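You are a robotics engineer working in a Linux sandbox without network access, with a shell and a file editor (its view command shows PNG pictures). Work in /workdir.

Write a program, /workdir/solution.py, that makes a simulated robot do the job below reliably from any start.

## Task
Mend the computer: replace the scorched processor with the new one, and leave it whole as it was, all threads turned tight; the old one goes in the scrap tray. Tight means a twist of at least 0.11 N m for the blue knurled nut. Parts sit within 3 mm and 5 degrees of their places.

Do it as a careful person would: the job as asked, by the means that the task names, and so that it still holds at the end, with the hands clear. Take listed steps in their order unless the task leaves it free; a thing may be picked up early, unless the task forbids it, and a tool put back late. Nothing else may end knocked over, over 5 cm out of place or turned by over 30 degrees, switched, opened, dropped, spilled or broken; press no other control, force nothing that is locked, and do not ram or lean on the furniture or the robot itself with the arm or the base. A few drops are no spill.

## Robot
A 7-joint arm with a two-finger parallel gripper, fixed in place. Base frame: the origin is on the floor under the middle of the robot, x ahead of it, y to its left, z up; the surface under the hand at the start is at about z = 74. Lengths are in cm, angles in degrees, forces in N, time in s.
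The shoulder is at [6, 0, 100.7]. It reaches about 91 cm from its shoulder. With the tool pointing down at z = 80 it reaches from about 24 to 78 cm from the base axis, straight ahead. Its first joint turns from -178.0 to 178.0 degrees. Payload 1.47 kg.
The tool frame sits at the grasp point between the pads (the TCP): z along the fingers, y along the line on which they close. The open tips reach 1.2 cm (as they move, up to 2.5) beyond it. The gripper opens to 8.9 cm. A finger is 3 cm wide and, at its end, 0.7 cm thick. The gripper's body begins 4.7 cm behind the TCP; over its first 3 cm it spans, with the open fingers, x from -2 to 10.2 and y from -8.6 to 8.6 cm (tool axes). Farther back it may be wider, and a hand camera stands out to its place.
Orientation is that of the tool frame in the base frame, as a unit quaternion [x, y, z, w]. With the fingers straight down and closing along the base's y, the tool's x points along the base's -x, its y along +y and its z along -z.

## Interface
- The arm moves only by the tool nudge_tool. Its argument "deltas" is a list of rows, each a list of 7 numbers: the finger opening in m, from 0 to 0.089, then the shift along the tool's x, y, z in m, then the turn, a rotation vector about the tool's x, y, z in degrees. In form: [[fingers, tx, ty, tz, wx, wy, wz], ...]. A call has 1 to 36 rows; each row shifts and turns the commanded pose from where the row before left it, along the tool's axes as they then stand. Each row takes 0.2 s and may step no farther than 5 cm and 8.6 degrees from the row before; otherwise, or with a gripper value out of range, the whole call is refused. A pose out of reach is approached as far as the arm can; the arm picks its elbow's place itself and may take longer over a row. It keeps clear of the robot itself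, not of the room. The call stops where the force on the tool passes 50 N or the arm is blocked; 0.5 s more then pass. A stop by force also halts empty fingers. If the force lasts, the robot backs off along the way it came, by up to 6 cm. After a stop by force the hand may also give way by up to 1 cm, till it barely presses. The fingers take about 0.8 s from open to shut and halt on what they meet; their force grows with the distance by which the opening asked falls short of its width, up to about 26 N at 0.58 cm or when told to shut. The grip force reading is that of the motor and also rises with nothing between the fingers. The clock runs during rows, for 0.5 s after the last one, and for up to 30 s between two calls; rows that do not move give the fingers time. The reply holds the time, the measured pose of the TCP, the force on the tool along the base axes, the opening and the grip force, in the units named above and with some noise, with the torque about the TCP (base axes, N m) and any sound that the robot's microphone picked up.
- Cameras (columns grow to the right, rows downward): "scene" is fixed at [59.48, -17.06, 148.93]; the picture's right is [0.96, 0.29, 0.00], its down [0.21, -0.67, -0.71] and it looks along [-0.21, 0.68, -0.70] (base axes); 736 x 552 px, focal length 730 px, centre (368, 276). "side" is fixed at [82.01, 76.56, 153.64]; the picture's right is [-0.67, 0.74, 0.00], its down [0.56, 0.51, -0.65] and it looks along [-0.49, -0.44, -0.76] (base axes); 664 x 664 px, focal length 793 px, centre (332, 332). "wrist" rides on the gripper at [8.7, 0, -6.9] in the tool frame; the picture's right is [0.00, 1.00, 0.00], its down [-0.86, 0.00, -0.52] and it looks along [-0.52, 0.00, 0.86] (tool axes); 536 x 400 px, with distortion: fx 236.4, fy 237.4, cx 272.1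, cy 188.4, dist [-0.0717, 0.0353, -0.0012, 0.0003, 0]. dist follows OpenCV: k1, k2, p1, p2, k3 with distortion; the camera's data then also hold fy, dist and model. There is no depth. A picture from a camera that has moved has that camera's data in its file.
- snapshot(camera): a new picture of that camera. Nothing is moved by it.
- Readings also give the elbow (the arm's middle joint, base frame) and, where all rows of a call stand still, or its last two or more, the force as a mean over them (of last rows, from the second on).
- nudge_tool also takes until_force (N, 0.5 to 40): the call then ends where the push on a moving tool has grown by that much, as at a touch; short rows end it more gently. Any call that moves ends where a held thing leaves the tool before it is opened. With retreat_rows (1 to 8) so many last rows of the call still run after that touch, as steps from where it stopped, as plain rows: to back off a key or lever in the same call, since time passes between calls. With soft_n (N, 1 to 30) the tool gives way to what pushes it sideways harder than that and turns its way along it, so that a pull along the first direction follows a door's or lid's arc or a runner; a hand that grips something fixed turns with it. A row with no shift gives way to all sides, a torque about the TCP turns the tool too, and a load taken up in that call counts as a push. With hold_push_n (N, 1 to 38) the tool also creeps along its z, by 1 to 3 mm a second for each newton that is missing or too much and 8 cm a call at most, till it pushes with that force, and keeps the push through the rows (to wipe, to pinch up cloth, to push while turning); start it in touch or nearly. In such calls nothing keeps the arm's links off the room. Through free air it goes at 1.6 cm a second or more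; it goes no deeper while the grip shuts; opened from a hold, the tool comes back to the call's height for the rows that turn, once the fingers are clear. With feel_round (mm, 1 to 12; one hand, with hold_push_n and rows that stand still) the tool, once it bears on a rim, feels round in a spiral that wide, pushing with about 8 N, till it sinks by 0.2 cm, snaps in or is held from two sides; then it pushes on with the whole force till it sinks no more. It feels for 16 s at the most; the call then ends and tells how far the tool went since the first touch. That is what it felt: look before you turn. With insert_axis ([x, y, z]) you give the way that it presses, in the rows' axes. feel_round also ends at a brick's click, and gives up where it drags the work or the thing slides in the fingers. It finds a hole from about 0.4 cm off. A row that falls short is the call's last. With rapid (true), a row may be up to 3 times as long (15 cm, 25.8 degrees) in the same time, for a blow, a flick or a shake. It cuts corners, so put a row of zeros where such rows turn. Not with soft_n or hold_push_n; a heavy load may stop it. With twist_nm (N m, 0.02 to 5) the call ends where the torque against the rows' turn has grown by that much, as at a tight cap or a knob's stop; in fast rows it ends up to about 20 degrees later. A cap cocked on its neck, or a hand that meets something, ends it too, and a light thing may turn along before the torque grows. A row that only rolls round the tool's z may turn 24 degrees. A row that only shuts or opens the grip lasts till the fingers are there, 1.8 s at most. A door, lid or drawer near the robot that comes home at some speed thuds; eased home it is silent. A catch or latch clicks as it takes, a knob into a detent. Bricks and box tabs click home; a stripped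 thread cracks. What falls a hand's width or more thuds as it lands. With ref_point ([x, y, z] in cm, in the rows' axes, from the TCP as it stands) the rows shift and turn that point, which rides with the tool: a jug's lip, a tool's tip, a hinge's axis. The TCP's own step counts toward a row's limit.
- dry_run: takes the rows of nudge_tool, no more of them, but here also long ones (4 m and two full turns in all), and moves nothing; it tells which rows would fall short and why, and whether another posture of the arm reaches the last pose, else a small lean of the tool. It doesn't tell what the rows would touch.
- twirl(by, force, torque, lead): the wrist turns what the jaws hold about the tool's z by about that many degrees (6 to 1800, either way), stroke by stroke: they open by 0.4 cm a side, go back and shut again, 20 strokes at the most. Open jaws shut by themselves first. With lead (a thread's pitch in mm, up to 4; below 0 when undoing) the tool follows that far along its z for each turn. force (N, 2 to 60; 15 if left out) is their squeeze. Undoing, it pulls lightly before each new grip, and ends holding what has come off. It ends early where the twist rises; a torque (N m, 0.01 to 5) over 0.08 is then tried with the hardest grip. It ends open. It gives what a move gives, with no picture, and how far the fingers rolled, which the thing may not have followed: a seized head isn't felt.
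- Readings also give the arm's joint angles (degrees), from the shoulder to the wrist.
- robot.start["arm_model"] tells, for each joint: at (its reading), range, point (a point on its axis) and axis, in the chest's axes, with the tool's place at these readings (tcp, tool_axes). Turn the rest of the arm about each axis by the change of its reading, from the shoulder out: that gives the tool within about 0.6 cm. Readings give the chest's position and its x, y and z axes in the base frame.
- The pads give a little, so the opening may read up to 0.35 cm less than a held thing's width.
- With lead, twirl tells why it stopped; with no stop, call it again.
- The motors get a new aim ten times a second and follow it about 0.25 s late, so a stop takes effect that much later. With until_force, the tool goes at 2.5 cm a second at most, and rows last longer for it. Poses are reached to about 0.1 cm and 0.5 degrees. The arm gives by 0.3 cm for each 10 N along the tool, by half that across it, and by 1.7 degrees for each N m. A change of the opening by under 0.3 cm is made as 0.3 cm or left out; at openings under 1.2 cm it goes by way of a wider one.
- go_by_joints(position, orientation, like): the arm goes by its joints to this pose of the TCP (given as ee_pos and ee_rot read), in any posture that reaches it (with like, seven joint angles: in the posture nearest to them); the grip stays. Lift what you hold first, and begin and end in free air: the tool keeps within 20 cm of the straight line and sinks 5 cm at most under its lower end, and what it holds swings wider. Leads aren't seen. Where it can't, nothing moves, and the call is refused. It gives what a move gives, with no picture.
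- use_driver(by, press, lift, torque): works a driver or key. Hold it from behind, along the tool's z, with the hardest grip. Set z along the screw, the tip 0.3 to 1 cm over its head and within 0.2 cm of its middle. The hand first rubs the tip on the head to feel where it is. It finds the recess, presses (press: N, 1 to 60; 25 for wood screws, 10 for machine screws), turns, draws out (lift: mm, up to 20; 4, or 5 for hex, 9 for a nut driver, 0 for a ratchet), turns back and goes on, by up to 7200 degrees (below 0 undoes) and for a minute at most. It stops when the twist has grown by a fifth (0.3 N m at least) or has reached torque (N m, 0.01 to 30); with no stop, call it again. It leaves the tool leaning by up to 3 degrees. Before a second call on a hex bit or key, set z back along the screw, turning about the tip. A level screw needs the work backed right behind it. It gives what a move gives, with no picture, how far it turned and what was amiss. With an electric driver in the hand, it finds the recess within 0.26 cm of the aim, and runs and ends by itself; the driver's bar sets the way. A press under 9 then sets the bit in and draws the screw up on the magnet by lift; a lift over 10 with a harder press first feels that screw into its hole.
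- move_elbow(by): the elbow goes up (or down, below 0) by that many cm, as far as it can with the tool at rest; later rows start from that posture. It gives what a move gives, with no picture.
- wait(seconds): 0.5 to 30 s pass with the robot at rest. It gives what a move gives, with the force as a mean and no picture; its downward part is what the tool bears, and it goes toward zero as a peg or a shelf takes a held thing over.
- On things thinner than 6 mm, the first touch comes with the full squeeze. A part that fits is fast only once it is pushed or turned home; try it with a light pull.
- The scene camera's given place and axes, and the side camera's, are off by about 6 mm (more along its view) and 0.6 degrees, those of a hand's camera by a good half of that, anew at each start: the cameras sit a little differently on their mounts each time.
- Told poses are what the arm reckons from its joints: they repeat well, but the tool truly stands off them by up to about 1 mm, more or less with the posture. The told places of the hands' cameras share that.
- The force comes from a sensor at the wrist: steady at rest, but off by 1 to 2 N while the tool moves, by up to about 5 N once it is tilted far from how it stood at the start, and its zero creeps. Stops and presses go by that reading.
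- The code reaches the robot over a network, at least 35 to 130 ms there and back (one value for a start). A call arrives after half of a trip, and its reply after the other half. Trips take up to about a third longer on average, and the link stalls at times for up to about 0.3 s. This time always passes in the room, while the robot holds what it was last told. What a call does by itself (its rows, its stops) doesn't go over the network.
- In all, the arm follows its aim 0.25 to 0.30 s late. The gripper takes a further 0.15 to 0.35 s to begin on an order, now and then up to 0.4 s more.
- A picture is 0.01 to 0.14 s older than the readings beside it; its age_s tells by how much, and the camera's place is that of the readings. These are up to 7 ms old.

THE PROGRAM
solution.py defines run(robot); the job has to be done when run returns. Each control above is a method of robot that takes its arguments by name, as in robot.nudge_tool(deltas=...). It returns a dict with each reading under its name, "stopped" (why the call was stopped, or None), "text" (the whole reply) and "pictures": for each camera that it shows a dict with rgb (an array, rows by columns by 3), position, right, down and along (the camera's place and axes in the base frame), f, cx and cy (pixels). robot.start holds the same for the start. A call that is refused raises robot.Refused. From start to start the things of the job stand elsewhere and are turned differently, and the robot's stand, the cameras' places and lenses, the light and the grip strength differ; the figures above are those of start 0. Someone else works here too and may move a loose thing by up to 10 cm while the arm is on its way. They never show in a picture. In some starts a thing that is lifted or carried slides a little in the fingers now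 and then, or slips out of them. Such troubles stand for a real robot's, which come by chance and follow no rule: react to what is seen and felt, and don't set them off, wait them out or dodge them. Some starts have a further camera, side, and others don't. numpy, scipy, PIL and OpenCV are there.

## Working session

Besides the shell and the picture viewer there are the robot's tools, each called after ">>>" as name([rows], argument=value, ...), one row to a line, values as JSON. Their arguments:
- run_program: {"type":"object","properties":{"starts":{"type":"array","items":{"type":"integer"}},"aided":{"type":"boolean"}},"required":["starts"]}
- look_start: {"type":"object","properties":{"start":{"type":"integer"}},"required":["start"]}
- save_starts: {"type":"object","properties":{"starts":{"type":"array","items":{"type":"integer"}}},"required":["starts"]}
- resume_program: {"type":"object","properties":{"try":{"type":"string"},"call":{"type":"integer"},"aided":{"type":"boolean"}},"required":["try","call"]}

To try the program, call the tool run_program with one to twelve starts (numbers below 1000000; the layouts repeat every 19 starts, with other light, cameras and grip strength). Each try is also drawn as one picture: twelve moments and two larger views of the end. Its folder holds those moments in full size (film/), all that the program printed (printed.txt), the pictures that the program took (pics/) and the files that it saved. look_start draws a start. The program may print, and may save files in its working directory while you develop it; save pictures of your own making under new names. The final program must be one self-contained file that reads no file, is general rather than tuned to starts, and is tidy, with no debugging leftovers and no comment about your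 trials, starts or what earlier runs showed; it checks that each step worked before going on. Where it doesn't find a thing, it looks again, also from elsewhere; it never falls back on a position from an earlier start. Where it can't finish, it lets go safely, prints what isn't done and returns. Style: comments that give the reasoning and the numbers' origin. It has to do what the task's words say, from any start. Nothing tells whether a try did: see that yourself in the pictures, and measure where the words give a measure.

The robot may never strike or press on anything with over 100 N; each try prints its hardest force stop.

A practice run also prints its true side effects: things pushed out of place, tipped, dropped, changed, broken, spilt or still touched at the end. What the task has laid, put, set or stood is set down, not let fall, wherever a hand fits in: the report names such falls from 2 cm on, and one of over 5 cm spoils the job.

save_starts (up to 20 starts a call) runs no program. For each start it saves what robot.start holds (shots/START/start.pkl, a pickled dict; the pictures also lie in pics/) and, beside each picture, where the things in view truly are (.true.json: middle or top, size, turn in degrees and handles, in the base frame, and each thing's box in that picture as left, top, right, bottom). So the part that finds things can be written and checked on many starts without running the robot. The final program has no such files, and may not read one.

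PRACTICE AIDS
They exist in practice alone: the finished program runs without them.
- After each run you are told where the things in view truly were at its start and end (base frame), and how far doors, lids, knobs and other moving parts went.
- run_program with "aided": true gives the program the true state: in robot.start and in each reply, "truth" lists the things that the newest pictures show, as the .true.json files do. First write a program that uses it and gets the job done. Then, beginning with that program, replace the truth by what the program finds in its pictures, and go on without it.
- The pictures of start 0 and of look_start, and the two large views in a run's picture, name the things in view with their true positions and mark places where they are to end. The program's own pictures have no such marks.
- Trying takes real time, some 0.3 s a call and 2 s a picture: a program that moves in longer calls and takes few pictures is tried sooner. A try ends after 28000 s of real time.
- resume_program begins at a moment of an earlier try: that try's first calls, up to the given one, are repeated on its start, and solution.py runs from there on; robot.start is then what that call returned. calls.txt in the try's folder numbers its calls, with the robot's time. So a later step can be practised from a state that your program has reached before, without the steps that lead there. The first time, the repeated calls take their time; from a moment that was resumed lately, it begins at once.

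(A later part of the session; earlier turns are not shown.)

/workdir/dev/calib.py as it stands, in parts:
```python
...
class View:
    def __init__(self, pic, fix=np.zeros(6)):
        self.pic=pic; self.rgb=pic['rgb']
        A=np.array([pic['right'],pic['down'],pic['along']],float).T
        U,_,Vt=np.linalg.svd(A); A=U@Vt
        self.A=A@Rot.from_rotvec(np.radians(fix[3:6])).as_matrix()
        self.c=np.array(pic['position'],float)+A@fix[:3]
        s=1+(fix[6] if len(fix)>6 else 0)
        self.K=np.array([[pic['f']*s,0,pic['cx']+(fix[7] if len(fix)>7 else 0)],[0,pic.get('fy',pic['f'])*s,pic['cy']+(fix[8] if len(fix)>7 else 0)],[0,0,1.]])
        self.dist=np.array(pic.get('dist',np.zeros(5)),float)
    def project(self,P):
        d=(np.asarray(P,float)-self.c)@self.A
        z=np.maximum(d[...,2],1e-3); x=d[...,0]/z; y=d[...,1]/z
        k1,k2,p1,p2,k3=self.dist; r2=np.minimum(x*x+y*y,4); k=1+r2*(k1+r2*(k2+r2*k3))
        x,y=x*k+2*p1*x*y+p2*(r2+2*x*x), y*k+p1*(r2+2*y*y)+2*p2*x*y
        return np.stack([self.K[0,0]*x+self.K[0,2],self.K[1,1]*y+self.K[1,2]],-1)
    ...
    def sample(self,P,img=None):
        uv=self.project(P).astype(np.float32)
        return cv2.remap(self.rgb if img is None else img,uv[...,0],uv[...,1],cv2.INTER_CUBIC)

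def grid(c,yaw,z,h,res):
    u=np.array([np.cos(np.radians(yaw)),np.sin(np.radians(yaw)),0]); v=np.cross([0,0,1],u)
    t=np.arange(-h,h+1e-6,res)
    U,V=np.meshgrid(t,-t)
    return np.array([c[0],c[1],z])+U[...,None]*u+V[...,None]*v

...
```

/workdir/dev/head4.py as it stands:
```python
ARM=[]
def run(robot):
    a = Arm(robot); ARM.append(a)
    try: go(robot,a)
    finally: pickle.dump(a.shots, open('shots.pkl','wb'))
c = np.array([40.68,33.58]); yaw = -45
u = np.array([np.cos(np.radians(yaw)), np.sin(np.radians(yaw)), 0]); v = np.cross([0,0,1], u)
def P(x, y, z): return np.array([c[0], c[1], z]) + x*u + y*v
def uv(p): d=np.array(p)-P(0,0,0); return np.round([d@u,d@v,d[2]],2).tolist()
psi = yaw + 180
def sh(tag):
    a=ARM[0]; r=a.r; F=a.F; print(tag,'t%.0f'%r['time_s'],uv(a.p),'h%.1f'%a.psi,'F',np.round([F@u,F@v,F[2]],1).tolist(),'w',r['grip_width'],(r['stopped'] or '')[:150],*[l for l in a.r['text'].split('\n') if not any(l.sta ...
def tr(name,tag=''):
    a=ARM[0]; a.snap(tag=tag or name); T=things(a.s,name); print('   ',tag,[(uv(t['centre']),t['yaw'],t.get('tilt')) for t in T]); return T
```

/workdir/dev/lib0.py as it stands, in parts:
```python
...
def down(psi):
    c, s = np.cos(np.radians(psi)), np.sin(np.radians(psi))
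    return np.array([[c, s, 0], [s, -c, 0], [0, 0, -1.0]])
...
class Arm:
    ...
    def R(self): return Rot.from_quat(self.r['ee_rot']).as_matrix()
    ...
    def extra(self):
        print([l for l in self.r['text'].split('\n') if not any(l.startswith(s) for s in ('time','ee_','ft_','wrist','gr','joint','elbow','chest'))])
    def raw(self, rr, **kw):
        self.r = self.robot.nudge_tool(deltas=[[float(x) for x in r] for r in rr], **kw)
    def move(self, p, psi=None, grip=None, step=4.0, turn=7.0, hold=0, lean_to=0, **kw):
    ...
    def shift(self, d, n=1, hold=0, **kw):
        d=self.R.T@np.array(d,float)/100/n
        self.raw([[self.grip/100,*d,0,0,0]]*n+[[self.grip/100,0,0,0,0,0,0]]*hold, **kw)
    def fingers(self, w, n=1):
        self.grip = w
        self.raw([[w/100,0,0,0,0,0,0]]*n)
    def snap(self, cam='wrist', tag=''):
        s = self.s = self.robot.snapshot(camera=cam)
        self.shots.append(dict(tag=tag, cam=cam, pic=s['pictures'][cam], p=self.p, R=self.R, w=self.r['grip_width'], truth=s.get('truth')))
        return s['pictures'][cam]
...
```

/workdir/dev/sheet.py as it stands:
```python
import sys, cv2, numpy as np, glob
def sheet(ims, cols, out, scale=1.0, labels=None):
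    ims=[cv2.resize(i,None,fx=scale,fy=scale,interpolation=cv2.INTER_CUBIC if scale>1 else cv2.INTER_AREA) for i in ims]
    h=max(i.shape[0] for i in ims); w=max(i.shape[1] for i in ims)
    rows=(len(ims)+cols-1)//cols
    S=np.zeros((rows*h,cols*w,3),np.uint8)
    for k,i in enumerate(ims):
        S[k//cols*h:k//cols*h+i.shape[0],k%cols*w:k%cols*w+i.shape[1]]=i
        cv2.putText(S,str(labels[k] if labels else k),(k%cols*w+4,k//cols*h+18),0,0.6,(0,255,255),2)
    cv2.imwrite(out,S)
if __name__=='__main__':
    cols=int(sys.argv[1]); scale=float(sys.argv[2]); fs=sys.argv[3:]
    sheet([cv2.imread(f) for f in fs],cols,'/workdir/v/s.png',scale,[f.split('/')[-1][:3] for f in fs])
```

View /workdir/v/s.png

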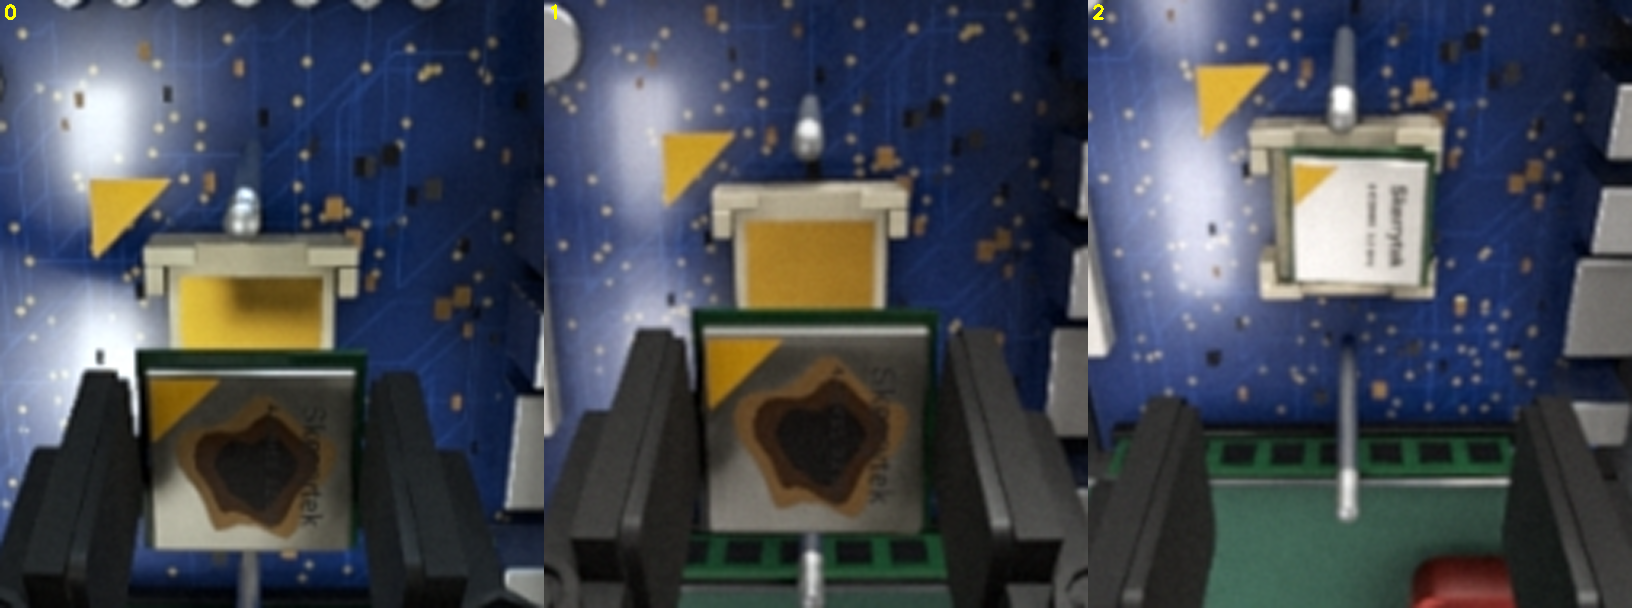

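```bash
cd /workdir; cat > dev/e11.py <<'EOF'
def go(robot,a):
    a.move(P(0,0,101),psi-90); a.move(P(0,0,89), psi, hold=2, turn=8)
    rng=np.random.default_rng(0)
    for k in range(8):
        t=P(*rng.uniform(-1,1,2),89+rng.uniform(-1,1)); out=[]
        for i in range(5):
            a.move(t,psi,hold=1+k%2*2); out.append(np.round((a.p-t)*100).astype(int).tolist())
        print(str(out).replace(' ',''))
    a.move(P(-22,-12,84),psi)
    for w in (8.9,7,5,3.6,2,0):
        a.fingers(w,2); a.snap(tag='w%.1f'%w)
    a.move(P(-15,-8,90),psi,grip=5); a.snap('side'); a.snap('scene')
    a.move(P(-4.6,0,89),psi-100,grip=3.6); a.move(P(-4.6,0,85.0), psi-100, step=2, hold=3); T0=a.r['wrist_torque'][2]
    print(a.r["joints allow a turn about the tool's z of"],a.r['joint angles'])
    a.fingers(1.5); out=[]; h0=a.psi
    def turn(d,n):
        out=[]
        for k in range(n):
            a.raw([[.015,0,0,0,0,0,d]]+[[.015,0,0,0,0,0,0]]); out.append('%.0f:%.2f'%(h0-a.psi,a.r['wrist_torque'][2]-T0))
            if 'sound' in a.r['text'] or 'crack' in a.r['text']: a.extra(); break
        print(' '.join(out)); tr('blue knurled nut')
    turn(-4,12); turn(-20,1); turn(4,36)
EOF
cat dev/lib0.py dev/head4.py dev/e11.py > solution.py
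```

```text
(no output)
```

>>> run_program(starts=[4], aided=true)

```text
start 4: the program ran to its end; ended at 128 s after 113 calls; force stops 0; side effects: pc nut is still touched; picture: runs/014_start4/film.png
truly, at the start (base frame, cm): new processor middle [25.9, 53.9, 76.1], turned -50.0 degrees; finned cooling block middle [40.7, 33.6, 78.7], turned -45.0 degrees; processor fan middle [40.7, 33.6, 81.3], turned -45.0 degrees; blue knurled nut middle [37.4, 36.8, 83.0], turned -45.0 degrees; blue knurled nut middle [43.9, 30.3, 83.0], turned -45.0 degrees; scrap tray top [60.2, 20.0, 74.4], turned -27.0 degrees; open computer case middle [40.7, 33.6, 78.6], turned -45.0 degrees; processor carrier middle [25.9, 53.9, 74.9], turned -50.0 degrees
truly, at the end (base frame, cm): new processor middle [25.9, 53.9, 76.1], turned -50.0 degrees; finned cooling block middle [40.7, 33.6, 78.7], turned -45.0 degrees; processor fan middle [40.7, 33.6, 81.3], turned -45.0 degrees; blue knurled nut middle [37.4, 36.8, 83.0], turned -45.0 degrees; blue knurled nut middle [43.9, 30.3, 83.0], turned -45.0 degrees; scrap tray top [60.2, 20.0, 74.4], turned -27.0 degrees; open computer case middle [40.7, 33.6, 78.6], turned -45.0 degrees; processor carrier middle [25.9, 53.9, 74.9], turned -50.0 degrees; computer leaflet middle [59.9, 55.3, 87.3], turned -60.0 degrees; scrap tray middle [60.2, 20.0, 75.2], turned -27.0 degrees
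[[-1,0,3],[0,0,3],[7,-4,-4],[-6,0,4],[6,3,-5]]
[[-8,-1,2],[6,-2,0],[3,-1,2],[-4,-6,2],[8,4,-3]]
[[-13,1,-3],[6,3,1],[-6,4,0],[7,-9,-1],[-4,2,-1]]
[[5,-3,3],[-7,8,3],[1,-4,-7],[4,-1,5],[-5,3,-4]]
[[0,3,-2],[3,-4,-1],[1,8,2],[-9,-8,-4],[1,7,10]]
[[3,-3,0],[0,6,0],[0,-4,0],[-1,-1,-1],[-1,0,-1]]
[[3,-3,-3],[0,12,0],[0,-2,1],[-2,-2,1],[0,-3,1]]
[[-2,-3,1],[2,7,0],[6,-4,1],[-8,6,3],[5,-4,-11]]
[160.0, -200.0] [43.4, 11.8, 6.3, 123.2, -1.8, 45.1, 15.8]
-4:-0.20 -8:-0.15 -12:-0.14 -16:-0.12 -20:-0.09 -24:-0.06 -28:-0.04 -32:-0.03 -36:-0.03 -40:-0.02 -44:-0.02 -48:-0.02
     [([-4.6, -0.04, 83.1], 3.0, 0), ([4.6, -0.04, 83.0], -45.0, 0)]
-68:0.02
     [([-4.6, -0.04, 83.1], 23.0, 0), ([4.6, -0.04, 83.0], -45.0, 0)]
-64:-0.02 -60:-0.02 -56:-0.01 -52:0.01 -48:-0.02 -44:-0.01 -40:-0.02 -36:0.00 -32:0.00 -28:0.00 -24:0.01 -20:0.03 -16:0.05 -12:0.10 -8:0.13 -4:0.17 -0:0.19 4:0.17 7:0.29 11:0.24 15:0.21 20:0.21 24:0.13 28:0.09 32:0.10 36:0.25 39:0.36 44:0.21 48:0.23 52:0.19 56:0.11 60:0.07 64:0.18 68:0.29 71:0.27 76:0.22
     [([-4.6, -0.04, 83.0], -45.0, 0), ([4.6, -0.04, 83.0], -45.0, 0)]
```

```bash
cd /workdir/dev; python - <<'EOF'
import pickle,cv2,numpy as np
from sheet import sheet
from calib import View
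S=pickle.load(open('/workdir/runs/014_start4/shots.pkl','rb'))
ims=[S[i]['pic']['rgb'][150:400,:,::-1].copy() for i in (0,2,4,5)]
ims=[cv2.resize(np.uint8(255*(i/255.)**0.6),None,fx=1.4,fy=1.4) for i in ims]
for k in (6,7):
    s=S[k]; v=View(s['pic']); x,y=v.project(s['p']+[0,0,6]).astype(int)
    im=np.uint8(255*(s['pic']['rgb'][max(0,y-110):y+110,max(0,x-130):x+130,::-1]/255.)**0.6)
    ims.append(cv2.resize(im,None,fx=2.6,fy=2.6,interpolation=cv2.INTER_CUBIC))
sheet(ims[:4],2,'/workdir/v/a.png'); sheet(ims[4:],2,'/workdir/v/b.png')
a=cv2.imread('/workdir/v/a.png'); b=cv2.imread('/workdir/v/b.png'); b=np.pad(b,((0,0),(0,a.shape[1]-b.shape[1]),(0,0)))
cv2.imwrite('/workdir/v/s.png',np.vstack([a,b]))
EOF
```

```text
(no output)
```

View /workdir/v/s.png

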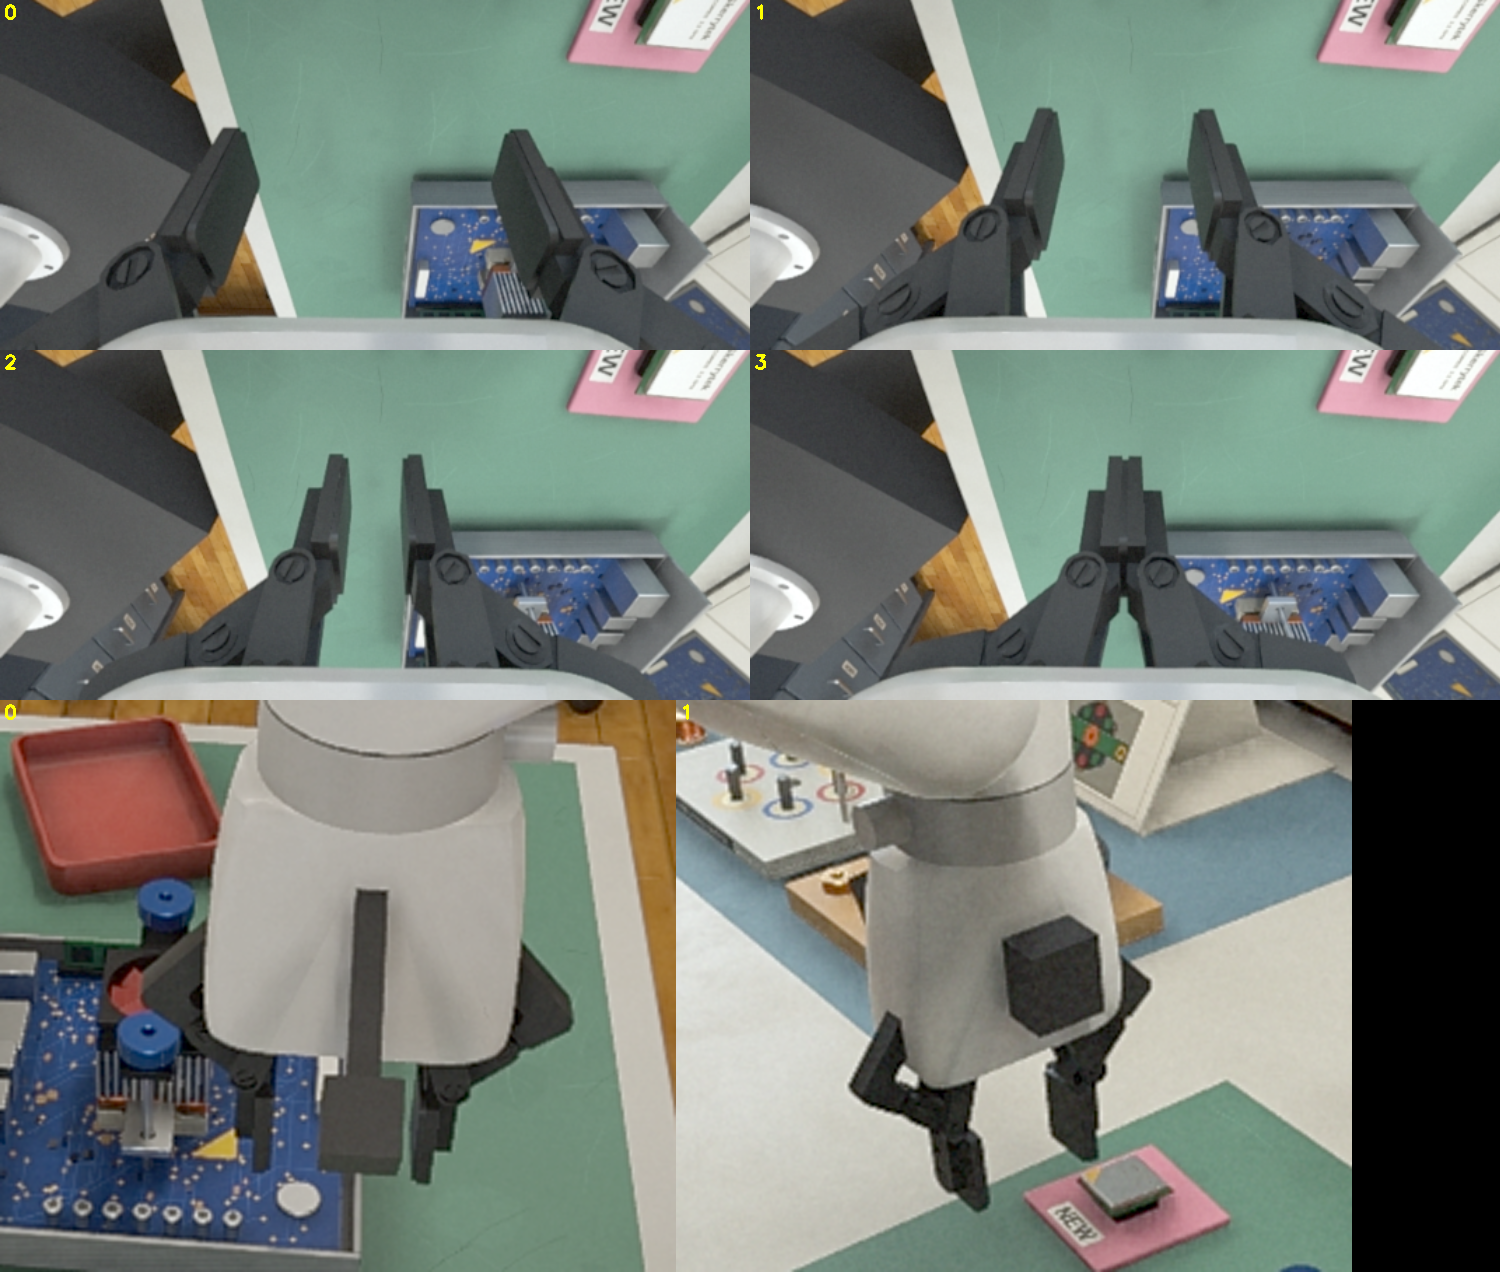

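```bash
cd /workdir/dev; python - <<'EOF'
import pickle,cv2,numpy as np
from sheet import sheet
from calib import View,grid
fix=pickle.load(open('fix0.pkl','rb')); print(fix)
fix=fix[0] if isinstance(fix,tuple) else fix
S=pickle.load(open('/workdir/runs/009_start0/shots.pkl','rb'))
ims=[]
for i in (0,15):
    v=View(S[i]['pic'],fix); G=grid((40.72,40.62),-45,76.5,11,0.028)
    im=np.uint8(255*(v.sample(G)[...,::-1]/255.)**0.7).copy()
    for k in range(-10,11,2):
        x=int((k+11)/0.028); 
        cv2.putText(im,str(k),(x-8,12),0,0.45,(0,255,255),1); cv2.putText(im,str(-k),(0,x+4),0,0.45,(0,255,255),1)
        for j in range(-10,11,2): cv2.drawMarker(im,(x,int((j+11)/0.028)),(0,255,255),0,6)
    ims.append(im); print(np.round((v.c-[40.72,40.62,0])@np.array([[.7071,.7071,0],[-.7071,.7071,0],[0,0,1]]),1))
sheet(ims,2,'/workdir/v/s.png',1,['',''])
EOF
```

```text
[-0.0483875   0.22225837  0.24044978 -0.04484975 -0.31088109  0.04484733
  0.          0.          0.        ]
[ 8.4 -0.  95.9]
[-8.2 -0.1 95.8]
```

View /workdir/v/s.png

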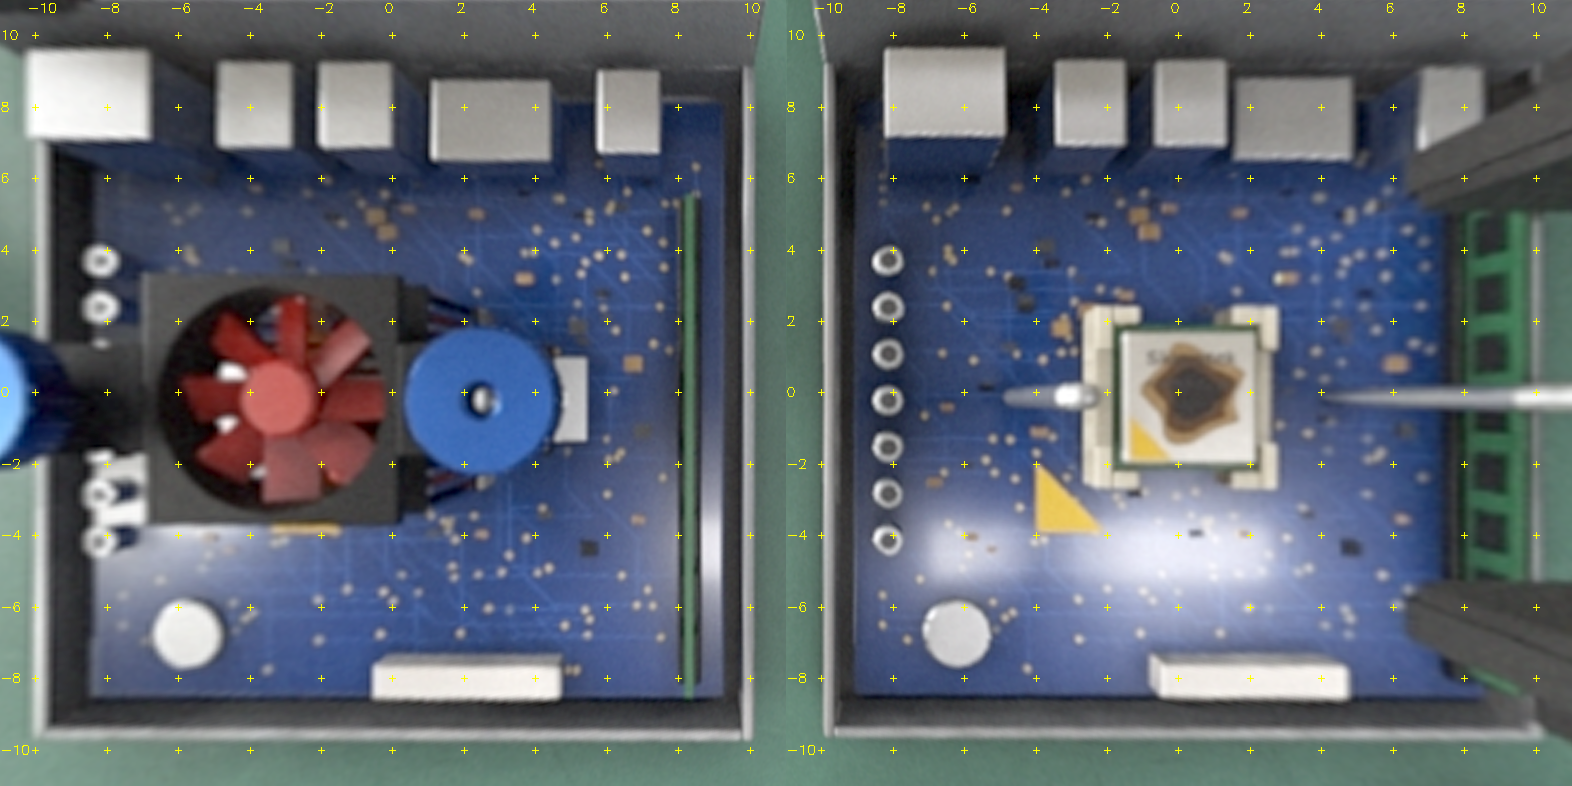

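```bash
mkdir -p /workdir/src; cd /workdir/src; cat > a_geometry.py <<'EOF'
import cv2
import numpy as np
from scipy.optimize import least_squares
from scipy.spatial.transform import Rotation

UP = np.array([0.0, 0.0, 1.0])


# ---------------------------------------------------------------- poses

def spin(vector):
    """Rotation matrix (or matrices) of a rotation vector in degrees."""
    return Rotation.from_rotvec(np.radians(np.asarray(vector, float))).as_matrix()


def spin_of(matrix):
    return np.degrees(Rotation.from_matrix(matrix).as_rotvec())


def pose(place=(0, 0, 0), axes=np.eye(3)):
    """4 x 4 pose; stacks of places or axes give a stack of poses."""
    place, axes = np.asarray(place, float), np.asarray(axes, float)
    T = np.zeros(np.broadcast_shapes(place.shape[:-1], axes.shape[:-2]) + (4, 4))
    T[..., :3, :3], T[..., :3, 3], T[..., 3, 3] = axes, place, 1
    return T


def level(x, y, z, yaw=0.0):
    return pose((x, y, z), spin([0, 0, yaw]))


def step(six):
    """Pose of a small shift (cm) and turn (degrees)."""
    return pose(six[..., :3], spin(six[..., 3:]))


def inverse(T):
    return np.linalg.inv(T)


def apply(T, points):
    """Points (n x 3) as moved by one pose or by each of a stack of poses."""
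    return np.asarray(points, float) @ np.swapaxes(T[..., :3, :3], -1, -2) + T[..., None, :3, 3]


def raised(T, by):
    return pose((0, 0, by)) @ T


def wrap(angle, period=360):
    return (angle + period / 2) % period - period / 2


def yaw_of(T):
    return np.degrees(np.arctan2(T[1, 0], T[0, 0]))


def tilt_of(T):
    return np.degrees(np.arccos(np.clip(T[..., 2, 2], -1, 1)))


def unit(v):
    return v / np.maximum(np.linalg.norm(v, axis=-1, keepdims=True), 1e-9)


# ---------------------------------------------------------------- shapes

class Prism:
    """A convex outline (anticlockwise) drawn out from z0 to z1.

    colours names the colour of the top, the sides and the underside, or of all
    three. A prism without sharp edges only hides things and stands in the way.
    """

    def __init__(self, outline, z0, z1, colours, sharp=True):
        self.outline, self.z0, self.z1 = np.asarray(outline, float), z0, z1
        self.colours = colours.split() * (3 if ' ' not in colours else 1)
        self.sharp = sharp
        n = len(self.outline)
        self.low, self.high = np.c_[self.outline, [z0] * n], np.c_[self.outline, [z1] * n]
        sides = unit(np.cross(np.roll(self.low, -1, 0) - self.low, UP))
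        self.normals = np.vstack([UP, -UP, sides])
        self.offsets = np.r_[z1, -z0, np.sum(sides * self.low, 1)]
        self.middle = (self.low + self.high).mean(0) / 2
        self.radius = np.linalg.norm(self.low - self.middle, axis=1).max()

    def outside(self, points):
        """How far the points lie outside (below 0: inside)."""
        return (points @ self.normals.T - self.offsets).max(-1)

    def edges(self):
        """Each edge's ends, the normals of its two faces, and whether it is rounded."""
        n = len(self.outline)
        for i in range(n):
            j, side = (i + 1) % n, self.normals[2 + i]
            yield self.high[i], self.high[j], UP, side, False
            if self.z1 - self.z0 > 0.05:
                yield self.low[i], self.low[j], -UP, side, False
                yield self.low[j], self.high[j], side, self.normals[2 + j], n > 4

    def surface(self, spacing):
        """Points spread over the faces, with their normals, areas and colours."""
        def spread(a, b):
            count = max(1, round(abs(b - a) / spacing))
            return a + (b - a) * (np.arange(count) + 0.5) / count

        lo, hi = self.outline.min(0), self.outline.max(0)
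        flat = np.array([(x, y, self.middle[2]) for x in spread(lo[0], hi[0]) for y in spread(lo[1], hi[1])])
        flat = flat[self.outside(flat) < 1e-6]
        area = cv2.contourArea(self.outline.astype(np.float32)) / len(flat)
        for x, y, _ in flat:
            yield (x, y, self.z1), UP, area, self.colours[0]
            yield (x, y, self.z0), -UP, area, self.colours[2]
        if self.z1 - self.z0 > 0.05:
            for a, b, normal in zip(self.outline, np.roll(self.outline, -1, 0), self.normals[2:]):
                length = np.linalg.norm(b - a)
                cells = [(*(a + (b - a) * s / length), z) for s in spread(0, length) for z in spread(self.z0, self.z1)]
                for cell in cells:
                    yield cell, normal, length * (self.z1 - self.z0) / len(cells), self.colours[1]


def box(u0, u1, v0, v1, z0, z1, colours, sharp=True):
    (u0, u1), (v0, v1) = sorted((u0, u1)), sorted((v0, v1))
    return Prism([(u0, v0), (u1, v0), (u1, v1), (u0, v1)], z0, z1, colours, sharp)


def disc(u, v, radius, z0, z1, colours, sharp=True):
    n = 16 if radius > 0.7 else 8
    angles = (np.arange(n) + 0.5) * 2 * np.pi / n
    radius /= np.cos(np.pi / n) ** (2 / 3)  # the chords then lie on the circle on average
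    return Prism(np.c_[u + radius * np.cos(angles), v + radius * np.sin(angles)], z0, z1, colours, sharp)


class Shape:
    """A thing made of prisms, with the edges and the coloured skin that a camera can see."""

    def __init__(self, prisms, spacing=None):
        self.prisms = prisms
        self.corners = np.vstack([np.vstack([p.low, p.high]) for p in prisms])
        self.radius = np.linalg.norm(self.corners, axis=1).max()
        if spacing:
            self._cut_edges()
            self._spread_skin(spacing)

    def _cut_edges(self):
        """Edges are cut into pieces of up to 7 mm; pieces within another prism are no edges."""
        pieces = []
        for prism in (p for p in self.prisms if p.sharp):
            for a, b, first, second, rounded in prism.edges():
                count = int(np.ceil(np.linalg.norm(b - a) / 0.7))
                for k in range(count):
                    middle = a + (b - a) * (k + 0.5) / count
                    if all(other.outside(middle) > (0.005 if other.colours == prism.colours else -0.005)
                           for other in self.prisms if other is not prism):
                        pieces.append((middle, (b - a) / count, first, second, rounded))
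        self.edge_at, self.edge_along, self.edge_first, self.edge_second, self.edge_round = map(np.array, zip(*pieces))

    def _spread_skin(self, spacing):
        cells = [cell for prism in self.prisms for cell in prism.surface(spacing)]
        at, normal, area, colour = map(np.array, zip(*cells))
        bare = np.all([p.outside(at + 0.008 * normal) > 0 for p in self.prisms], 0)
        self.skin_at, self.skin_normal, self.skin_area, self.skin_colour = at[bare], normal[bare], area[bare], colour[bare]

    def cast(self, origin, rays):
        """Distance along unit rays to the shape (inf for a miss), and the prism that is met."""
        depth, met = np.full(len(rays), np.inf), np.full(len(rays), -1)
        for k, prism in enumerate(self.prisms):
            to = prism.middle - origin
            near = np.flatnonzero(rays @ to >= np.sqrt(to @ to - prism.radius ** 2)
                                  if to @ to > prism.radius ** 2 else np.ones(len(rays)))
            slope = rays[near] @ prism.normals.T
            t = (prism.offsets - prism.normals @ origin) / np.where(slope == 0, 1e-12, slope)
            enter, leave = np.where(slope < 0, t, -np.inf).max(1), np.where(slope >= 0, t, np.inf).min(1)
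            hit = (enter < leave) & (enter > 0) & (enter < depth[near])
            depth[near[hit]], met[near[hit]] = enter[hit], k
        return depth, met
EOF
cat > b_models.py <<'EOF'


# ---------------------------------------------------------------- the things of the job

def fingertip(width):
    """How far the fingertips reach beyond the TCP: they swing on 5.5 cm links, from 1.2 cm when open to 2.5."""
    return np.sqrt(5.5 ** 2 - (3.55 - (8.89 - width) / 2) ** 2) - 3.0


def hand_shape(width, margin=0.0):
    """The gripper in the tool frame."""
    tip, half, m = fingertip(width), width / 2, margin
    prisms = [box(-2.1, 2.1, -5.2, 5.2, -8.0, -4.7 + m, 'any'), box(-3.9, 3.9, -5.2, 5.2, -24.0, -8.0, 'any')]
    for s in (-1, 1):
        prisms += [box(-1.55 - m, 1.55 + m, s * (half - m), s * (half + 0.7 + m), tip - 3.9, tip + m, 'any'),
                   box(-1.0 - m, 1.0 + m, s * half, s * (half + 1.3 + m), tip - 4.6, tip - 0.9 + m, 'any'),
                   box(-1.55 - m, 1.55 + m, s * min(half + 0.3, 1.6), s * (half + 2.0 + m), -6.5, tip - 3.9 + m, 'any'),
                   box(-1.0 - m, 1.0 + m, s * half, s * (half + 3.6 + m), -7.5, tip - 5.2 + m, 'any'),
                   box(-1.0 - m, 1.0 + m, s * half, s * 8.6, -10.0, -4.9 + m, 'any')]
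    return Shape(prisms)


def case_shape(d=None):
    prisms = [box(-9.95, 9.95, -9.6, 9.6, 0, 0.3, 'any', False),
              box(-9.95, -9.7, -9.6, 9.6, 0, 2.6, 'any'), box(9.7, 9.95, -9.6, 9.6, 0, 2.6, 'any'),
              box(-9.95, 9.95, -9.6, -9.35, 0, 2.6, 'any'), box(-9.95, 9.95, 9.35, 9.6, 0, 6.0, 'any'),
              box(-9.1, 9.1, -8.7, 8.7, 1.44, 1.6, 'board'),
              box(-8.25, -5.2, 6.45, 8.7, 1.6, 4.5, 'grey any any'), box(-3.8, -2.0, 6.45, 8.7, 1.6, 4.0, 'grey any any'),
              box(-1.2, 0.6, 6.45, 8.7, 1.6, 4.0, 'grey any any'), box(1.3, 4.55, 6.45, 8.7, 1.6, 3.05, 'grey any any'),
              box(5.9, 7.6, 6.45, 8.7, 1.6, 3.6, 'grey any any'),
              box(-0.55, 4.75, -8.5, -7.5, 1.6, 2.5, 'grey'), disc(-6.15, -6.85, 1.0, 1.6, 1.9, 'grey'),
              box(8.2, 8.4, -7.7, 5.1, 1.6, 4.1, 'any'),
              Prism([(-3.9, -4.0), (-1.9, -4.0), (-3.9, -2.0)], 1.6, 1.61, 'yellow'),
              box(-2.5, 2.5, -2.0, 2.0, 1.6, 2.5, 'grey'), box(-1.7, 1.7, -1.7, 1.7, 2.5, 2.51, 'yellow')]
    prisms += [disc(-8.15, 3.8 - 1.3 * k, 0.42, 1.6, 2.5, 'grey any any') for k in range(7)]
    for s in (-1, 1):
        prisms.append(disc(4.6 * s, 0, 0.25, 1.6, 9.3, 'any'))
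        for t in (-1, 1):
            prisms += [box(1.3 * s, 2.5 * s, 2.05 * t, 2.5 * t, 1.6, 2.85, 'grey'),
                       box(2.05 * s, 2.5 * s, 1.3 * t, 2.05 * t, 1.6, 2.85, 'grey')]
    return Shape(prisms, 1.0)


CASE = case_shape()
NUT = Shape([disc(0, 0, 1.3, -0.75, 0.75, 'nut'), disc(0, 0, 0.33, -0.76, 0.76, 'any')], 0.4)
FAN = Shape([box(-2.5, 2.5, -2.5, 2.5, -0.9, 0.9, 'dark'), box(-5.5, 5.5, -1.1, 1.1, 0.55, 0.9, 'dark'),
             disc(0, 0, 2.3, 0.9, 0.91, 'red')], 0.6)
BLOCK = Shape([box(-2.5, 2.5, -2.5, 2.5, -1.7, -1.3, 'copper'), box(-2.5, 2.5, -2.5, 2.5, -1.3, 1.7, 'fins any any'),
               box(-5.5, 5.5, -1.1, 1.1, -1.3, -0.95, 'grey')], 0.6)
CHIP = Shape([box(-2, 2, -2, 2, -0.275, 0.0, 'chip'), box(-1.8, 1.8, -1.8, 1.8, 0.0, 0.275, 'grey'),
              Prism([(-1.75, -1.75), (-0.6, -1.75), (-1.75, -0.6)], 0.275, 0.285, 'yellow')], 0.4)
EOF
cat > c_vision.py <<'EOF'


# ---------------------------------------------------------------- pictures

def ramp(x, off, on):
    return np.clip((x - off) / (on - off), 0, 1)


def sample(image, pixels):
    """Bilinear values of an image at pixels (... x 2); 0 outside it."""
    flat = pixels.reshape(-1, 2).astype(np.float32)
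    grid = np.vstack([flat, np.zeros((-len(flat) % 1024, 2), np.float32)]).reshape(-1, 1024, 2)
    values = cv2.remap(image, grid, None, cv2.INTER_LINEAR).reshape(len(grid) * 1024, -1)
    return values[:len(flat)].reshape(pixels.shape[:-1] + image.shape[2:])


class View:
    """A picture with its camera; for the wrist camera also the hand that shows in it."""

    def __init__(self, picture, fix=np.eye(4), tool=None, width=None):
        axes = np.array([picture['right'], picture['down'], picture['along']], float).T
        self.told = pose(picture['position'], Rotation.from_matrix(axes).as_matrix())
        self.camera = self.told @ fix
        self.focal = np.array([picture['f'], picture.get('fy', picture['f'])], float)
        self.centre = np.array([picture['cx'], picture['cy']], float)
        self.dist = np.array(picture.get('dist', np.zeros(5)), float)
        self.image = cv2.GaussianBlur(np.asarray(picture['rgb'], np.float32), (0, 0), 0.6)
        self.size = np.array(self.image.shape[1::-1])
        self.tool = tool
        self.hand = [] if tool is None else [(hand_shape(width, 0.12), tool)]

    @property
    def place(self):
        return self.camera[:3, 3]

    def project(self, points, camera=None):
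        camera = self.camera if camera is None else camera
        d = (points - camera[:3, 3]) @ camera[:3, :3]
        depth = np.maximum(d[..., 2], 0.01)
        x, y = d[..., 0] / depth, d[..., 1] / depth
        k1, k2, p1, p2, _ = self.dist
        r2 = np.minimum(x * x + y * y, 3)  # far outside the picture the lens's polynomial is not valid
        k = 1 + r2 * (k1 + r2 * k2)
        bent = np.stack([x * k + 2 * p1 * x * y + p2 * (r2 + 2 * x * x),
                         y * k + p1 * (r2 + 2 * y * y) + 2 * p2 * x * y], -1)
        return bent * self.focal + self.centre

    def rays(self, pixels):
        flat = ((pixels - self.centre) / self.focal).reshape(-1, 1, 2)
        flat = cv2.undistortPoints(flat, np.eye(3), self.dist).reshape(-1, 2)
        return unit(np.c_[flat, np.ones(len(flat))]) @ self.camera[:3, :3].T

    def within(self, pixels, border=4):
        return np.all((pixels > border) & (pixels < self.size - border), -1)

    def depth(self, rays, things):
        """Distance along the rays to the nearest of the things, which are (shape, pose) pairs."""
        depths = [shape.cast(apply(inverse(T), [self.place])[0], rays @ T[:3, :3])[0] for shape, T in things]
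        return np.min(depths + [np.full(len(rays), np.inf)], 0)

    def edges(self, shape, T, others):
        """The pieces of the shape's edges that this picture shows."""
        to_camera = apply(inverse(T), [self.place])[0] - shape.edge_at
        first, second = (np.sum(unit(to_camera) * n, 1) > 0 for n in (shape.edge_first, shape.edge_second))
        index = np.flatnonzero(np.where(shape.edge_round, first != second, first | second))
        ends = [apply(T, shape.edge_at[index] + s * shape.edge_along[index]) for s in (-0.4, 0.4)]
        pixels = [self.project(end) for end in ends]
        seen = self.within(pixels[0]) & self.within(pixels[1]) & (np.linalg.norm(pixels[1] - pixels[0], axis=1) > 0.8)
        for end in ends:
            way = end - self.place
            seen &= self.depth(unit(way), [(shape, T)] + others + self.hand) > np.linalg.norm(way, axis=1) - 0.06
        return index[seen]

    def trace(self, shape, T, index):
        """Four pixels along each piece of edge, and the direction across it."""
        points = shape.edge_at[index, None] + np.array([-0.36, -0.12, 0.12, 0.36])[:, None] * shape.edge_along[index, None]
        pixels = self.project(apply(T, points.reshape(-1, 3))).reshape(T.shape[:-2] + (len(index), 4, 2))
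        return pixels, unit(pixels[..., 3, :] - pixels[..., 0, :])[..., ::-1] * (1, -1)

    def measure(self, shape, T, others, reach):
        """Where the picture has the shape's edges, looked for within reach pixels across each piece.

        Gives the pieces' middles on the shape, their pixels, the directions across and weights.
        """
        index = self.edges(shape, T, others)
        if not len(index):
            return np.zeros((0, 3)), np.zeros((0, 2)), np.zeros((0, 2)), np.zeros(0)
        pixels, across = self.trace(shape, T, index)
        offsets = np.arange(-reach - 0.75, reach + 0.8, 0.25)
        profile = sample(self.image, pixels[:, :, None] + offsets[:, None] * across[:, None, None]).mean(1)
        slope, offsets = np.linalg.norm(profile[:, 4:] - profile[:, :-4], axis=2), offsets[2:-2]
        peak = (slope[:, 1:-1] >= slope[:, :-2]) & (slope[:, 1:-1] >= slope[:, 2:])
        worth = peak * np.sqrt(slope[:, 1:-1]) * np.exp(-0.5 * (offsets[1:-1] / reach) ** 2)
        best, rows = worth.argmax(1) + 1, np.arange(len(index))
        a, b, c = (slope[rows, best + k] for k in (-1, 0, 1))
        found = offsets[best] + 0.125 * np.clip((c - a) / np.maximum(2 * b - a - c, 1e-3), -1, 1)
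        weight = (worth.max(1) > 0) * ramp(b, 5, 25)  # grain alone makes slopes of up to about 5 levels a pixel
        middle = self.project(apply(T, shape.edge_at[index]))
        return shape.edge_at[index], middle + found[:, None] * across, across, weight


def misses(view, T, measured, camera=None):
    """By how many pixels a pose misses measured edges."""
    at, pixels, across, _ = measured
    return np.sum((view.project(apply(T, at), camera) - pixels) * across, 1)


def polish(views, shape, T, spread, others=(), reaches=(2.5, 1.5, 1.0)):
    """Fit a pose to the edges in the pictures.

    spread is how far it may be off in each of its own six directions; 0 pins a direction.
    Gives the pose and the share of the edges in view that lie within 0.7 pixels of it.
    """
    spread, q = np.asarray(spread, float), np.zeros(6)
    for reach in reaches:
        measured = [view.measure(shape, T @ step(q * spread), list(others), reach) for view in views]
        weight = np.concatenate([m[3] for m in measured])

        def miss(q):
            return np.concatenate([misses(view, T @ step(q * spread), m) for view, m in zip(views, measured)])

        for _ in range(4):  # Gauss-Newton; an edge is good to about half a pixel, and one far off counts little
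            r = miss(q)
            J = np.array([miss(q + 0.01 * e) - r for e in np.eye(6)]).T / 0.01
            w = weight / 0.5 ** 2 / (1 + (r / (0.4 * reach)) ** 2)
            q = q - np.linalg.solve(J.T * w @ J + np.eye(6), J.T * w @ r + q)
    return T @ step(q * spread), np.sum((np.abs(miss(q)) < 0.7) * (weight > 0.1)) / max(len(weight), 12)
EOF
cat > ../dev/vt.py <<'EOF'
import sys,pickle,glob,cv2,numpy as np
sys.path.insert(0,'/workdir/dev')
from sheet import sheet
for f in sorted(glob.glob('/workdir/src/[a-d]_*.py')): exec(compile(open(f).read(),f,'exec'))
def shots(run): return pickle.load(open(f'/workdir/runs/{run}/shots.pkl','rb'))
def mk(s,fix=np.eye(4)):
    return View(s['pic'],fix,pose(s['p'],s['R']),s['w']) if s['cam']=='wrist' else View(s['pic'])
def tru(s,name): return [t for t in s['truth'] if t['name']==name]
def overlay(v,items,scale=3,crop=None,gamma=0.7,others=()):
    im=cv2.resize(np.uint8(255*(v.image[...,::-1]/255.).clip(0,1)**gamma),None,fx=scale,fy=scale,interpolation=cv2.INTER_CUBIC)
    allp=[]
    for k,(sh,T) in enumerate(items):
        idx=v.edges(sh,T,[x for j,x in enumerate(items) if j!=k]+list(others))
        if not len(idx): continue
        px,_=v.trace(sh,T,idx); px=(px+0.5)*scale-0.5
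        if crop is not None and k==crop[0]: allp=px.reshape(-1,2)
        for p in px: cv2.line(im,tuple((p[0]*16).astype(int).tolist()),tuple((p[3]*16).astype(int).tolist()),[(0,255,255),(255,0,255),(0,255,0),(0,128,255)][k%4],1,cv2.LINE_AA,4)
    if crop is not None:
        c=(v.project(items[crop[0]][1][:3,3])*scale).astype(int); h=crop[1]
        im=np.pad(im,((h,h),(h,h),(0,0))); c=np.clip(c,0,np.array(im.shape[1::-1])-2*h); im=im[c[1]:c[1]+2*h,c[0]:c[0]+2*h].copy()
    return im
def stack(C,n=5):
    return [(CHIP,C@level(0,0,2.775)),(BLOCK,C@level(0,0,4.72)),(FAN,C@level(0,0,7.32)),(NUT,C@level(-4.6,0,9.0)),(NUT,C@level(4.6,0,9.0))][:n]
EOF
cd ../dev; python - <<'EOF'
from vt import *
import time
f=pickle.load(open('fix0.pkl','rb')); fix=step(f[:6])
S=shots('009_start0'); C=level(40.72,40.62,74,-45)
ims=[]
for i,n in ((15,1),(1,5)):
    v=mk(S[i],fix); t=time.time(); C2,q=polish([v],CASE,C,[.3,.3,.3,0,0,1],[x for x in stack(C,n)]); print(time.time()-t,C2[:3,3],yaw_of(C2),q)
    ims.append(overlay(v,[(CASE,C2)]+stack(C2,n),3.2,(0,400)))
sheet(ims,2,'/workdir/v/s.png',1,['',''])
EOF
```

```text
0.023184776306152344 [40.67120501 40.57090457 73.95380634] -44.9005077617026 0.5375722543352601
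0.023522377014160156 [40.69394794 40.58469141 73.94158175] -44.79284085829163 0.46192052980132453
```

View /workdir/v/s.png

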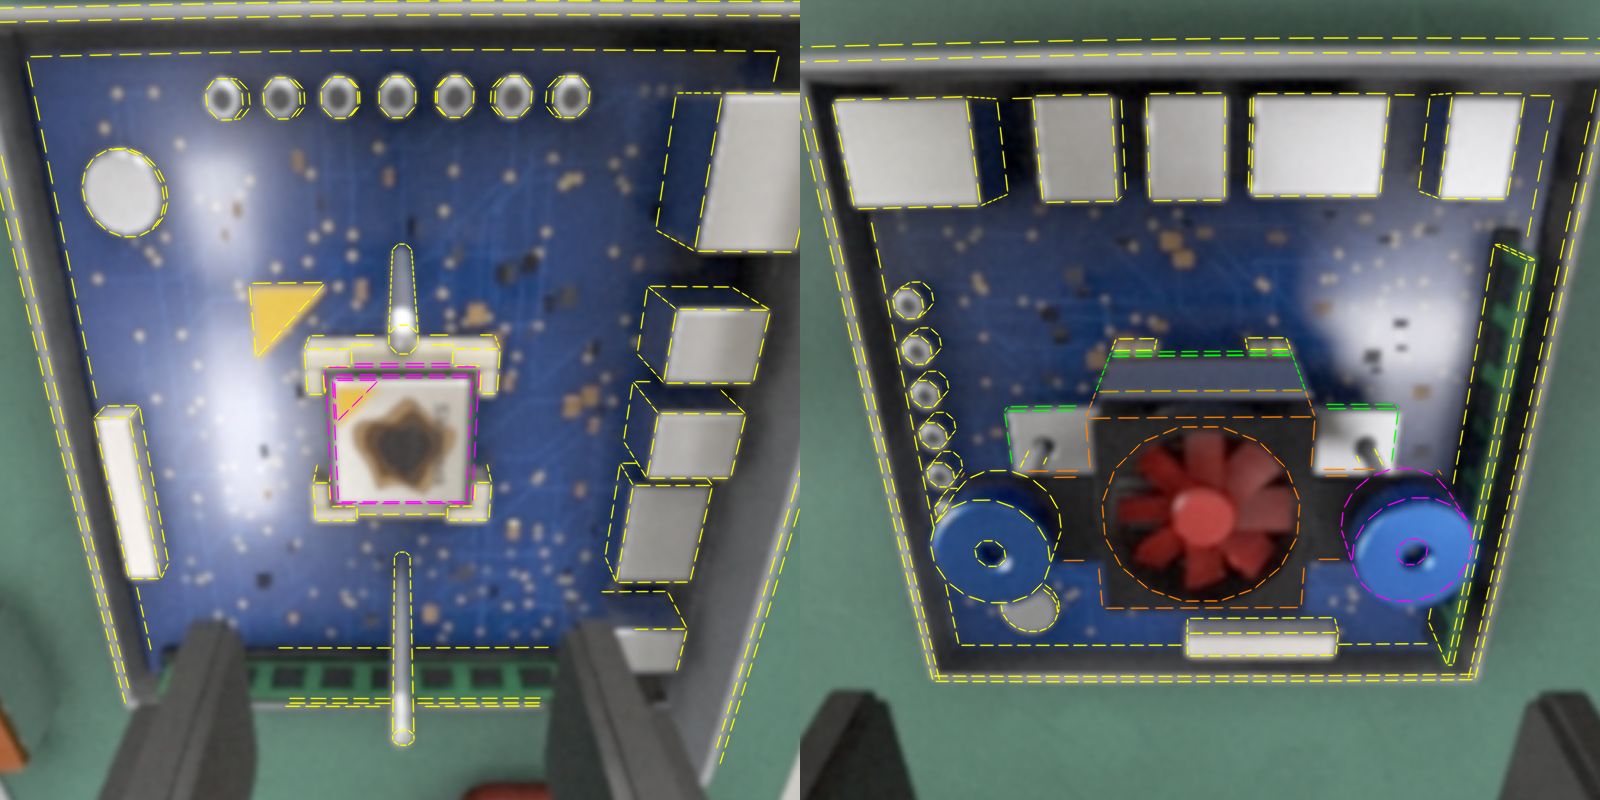

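```bash
cd /workdir; cat > dev/e12.py <<'EOF'
def go(robot,a):
    def tour(p,tag,hs=(-170,-90,0,50),lean=0):
        for h in hs:
            a.move(p,psi+h,hold=2,turn=8,lean_to=lean,grip=8.9); a.snap(tag=tag)
    tour(P(0,0,86),'socket'); tour(P(0,0,86),'socket',(0,-90),20)
    for q,tag in ((P(6,-15,84),'block'),(P(-6,-15,82),'fan'),(P(-18,-14,81),'nut')):
        a.move([q[0],q[1],89],a.psi); tour(q,tag,(-150,-75,0,70)); tour(q,tag,(0,-90),-12)
    n=np.array([25.9,53.9,81]); a.move([n[0],n[1],89],psi); tour(n,'chip',(-110,-40,20,90)); tour(n,'chip',(0,),15)
    a.move([n[0],n[1],90],psi); a.move([60.2,20,90],psi); tour(np.array([60.2,20,86]),'tray',(0,-90,-180))
    a.move(P(0,0,90),psi)
    L=15; R=down(psi)@Rot.from_rotvec([0,np.radians(L),0]).as_matrix()
    corner=np.array([-1.5,0,2.385])
    def T(x,z,y=0): return P(x,y,z)-R@corner
    a.move(T(0.85,78.0),psi,lean_to=L,hold=2,step=2,grip=4.8)
    a.move(T(0.85,76.62),psi,lean_to=L,hold=2,step=0.3,until_force=5); a.fingers(3.0); pc=a.p; a.snap(tag='held')
    rng=np.random.default_rng(1)
    for k in range(10):
        a.move(pc+[*rng.uniform(-1,1,2),3],psi,lean_to=L); out=[]; g=(0.5,0.75)[k%2]
        a.move(pc+[0,0,1.6],psi,lean_to=L,hold=1)
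        for i in range(6):
            e=a.p-pc; out.append(int(np.hypot(*e[:2])*100)); a.shift([-g*e[0],-g*e[1],-0.15],hold=1)
        print(g,out)
    a.snap(tag='held')
    a.move(pc+[0,0,3],psi,lean_to=L); a.move(pc+[0,0,3]-6*v,psi,lean_to=L); a.move(pc+[0,0,3]-14*v+14*u,psi,lean_to=L,hold=2); a.snap(tag='held'); a.shift([0,0,-4.8],n=8); a.shift([0,0,-1.5],n=10,until_force=3); sh('set'); a.fingers(4.8); a.shift([0,0,5],n=2)
    tour(P(14,-14,81),'old',(0,-90)); a.shift([0,0,8],n=2); tour(P(0,0,86),'empty')
EOF
cat dev/lib0.py dev/head4.py dev/e12.py > solution.py
```

```text
(no output)
```

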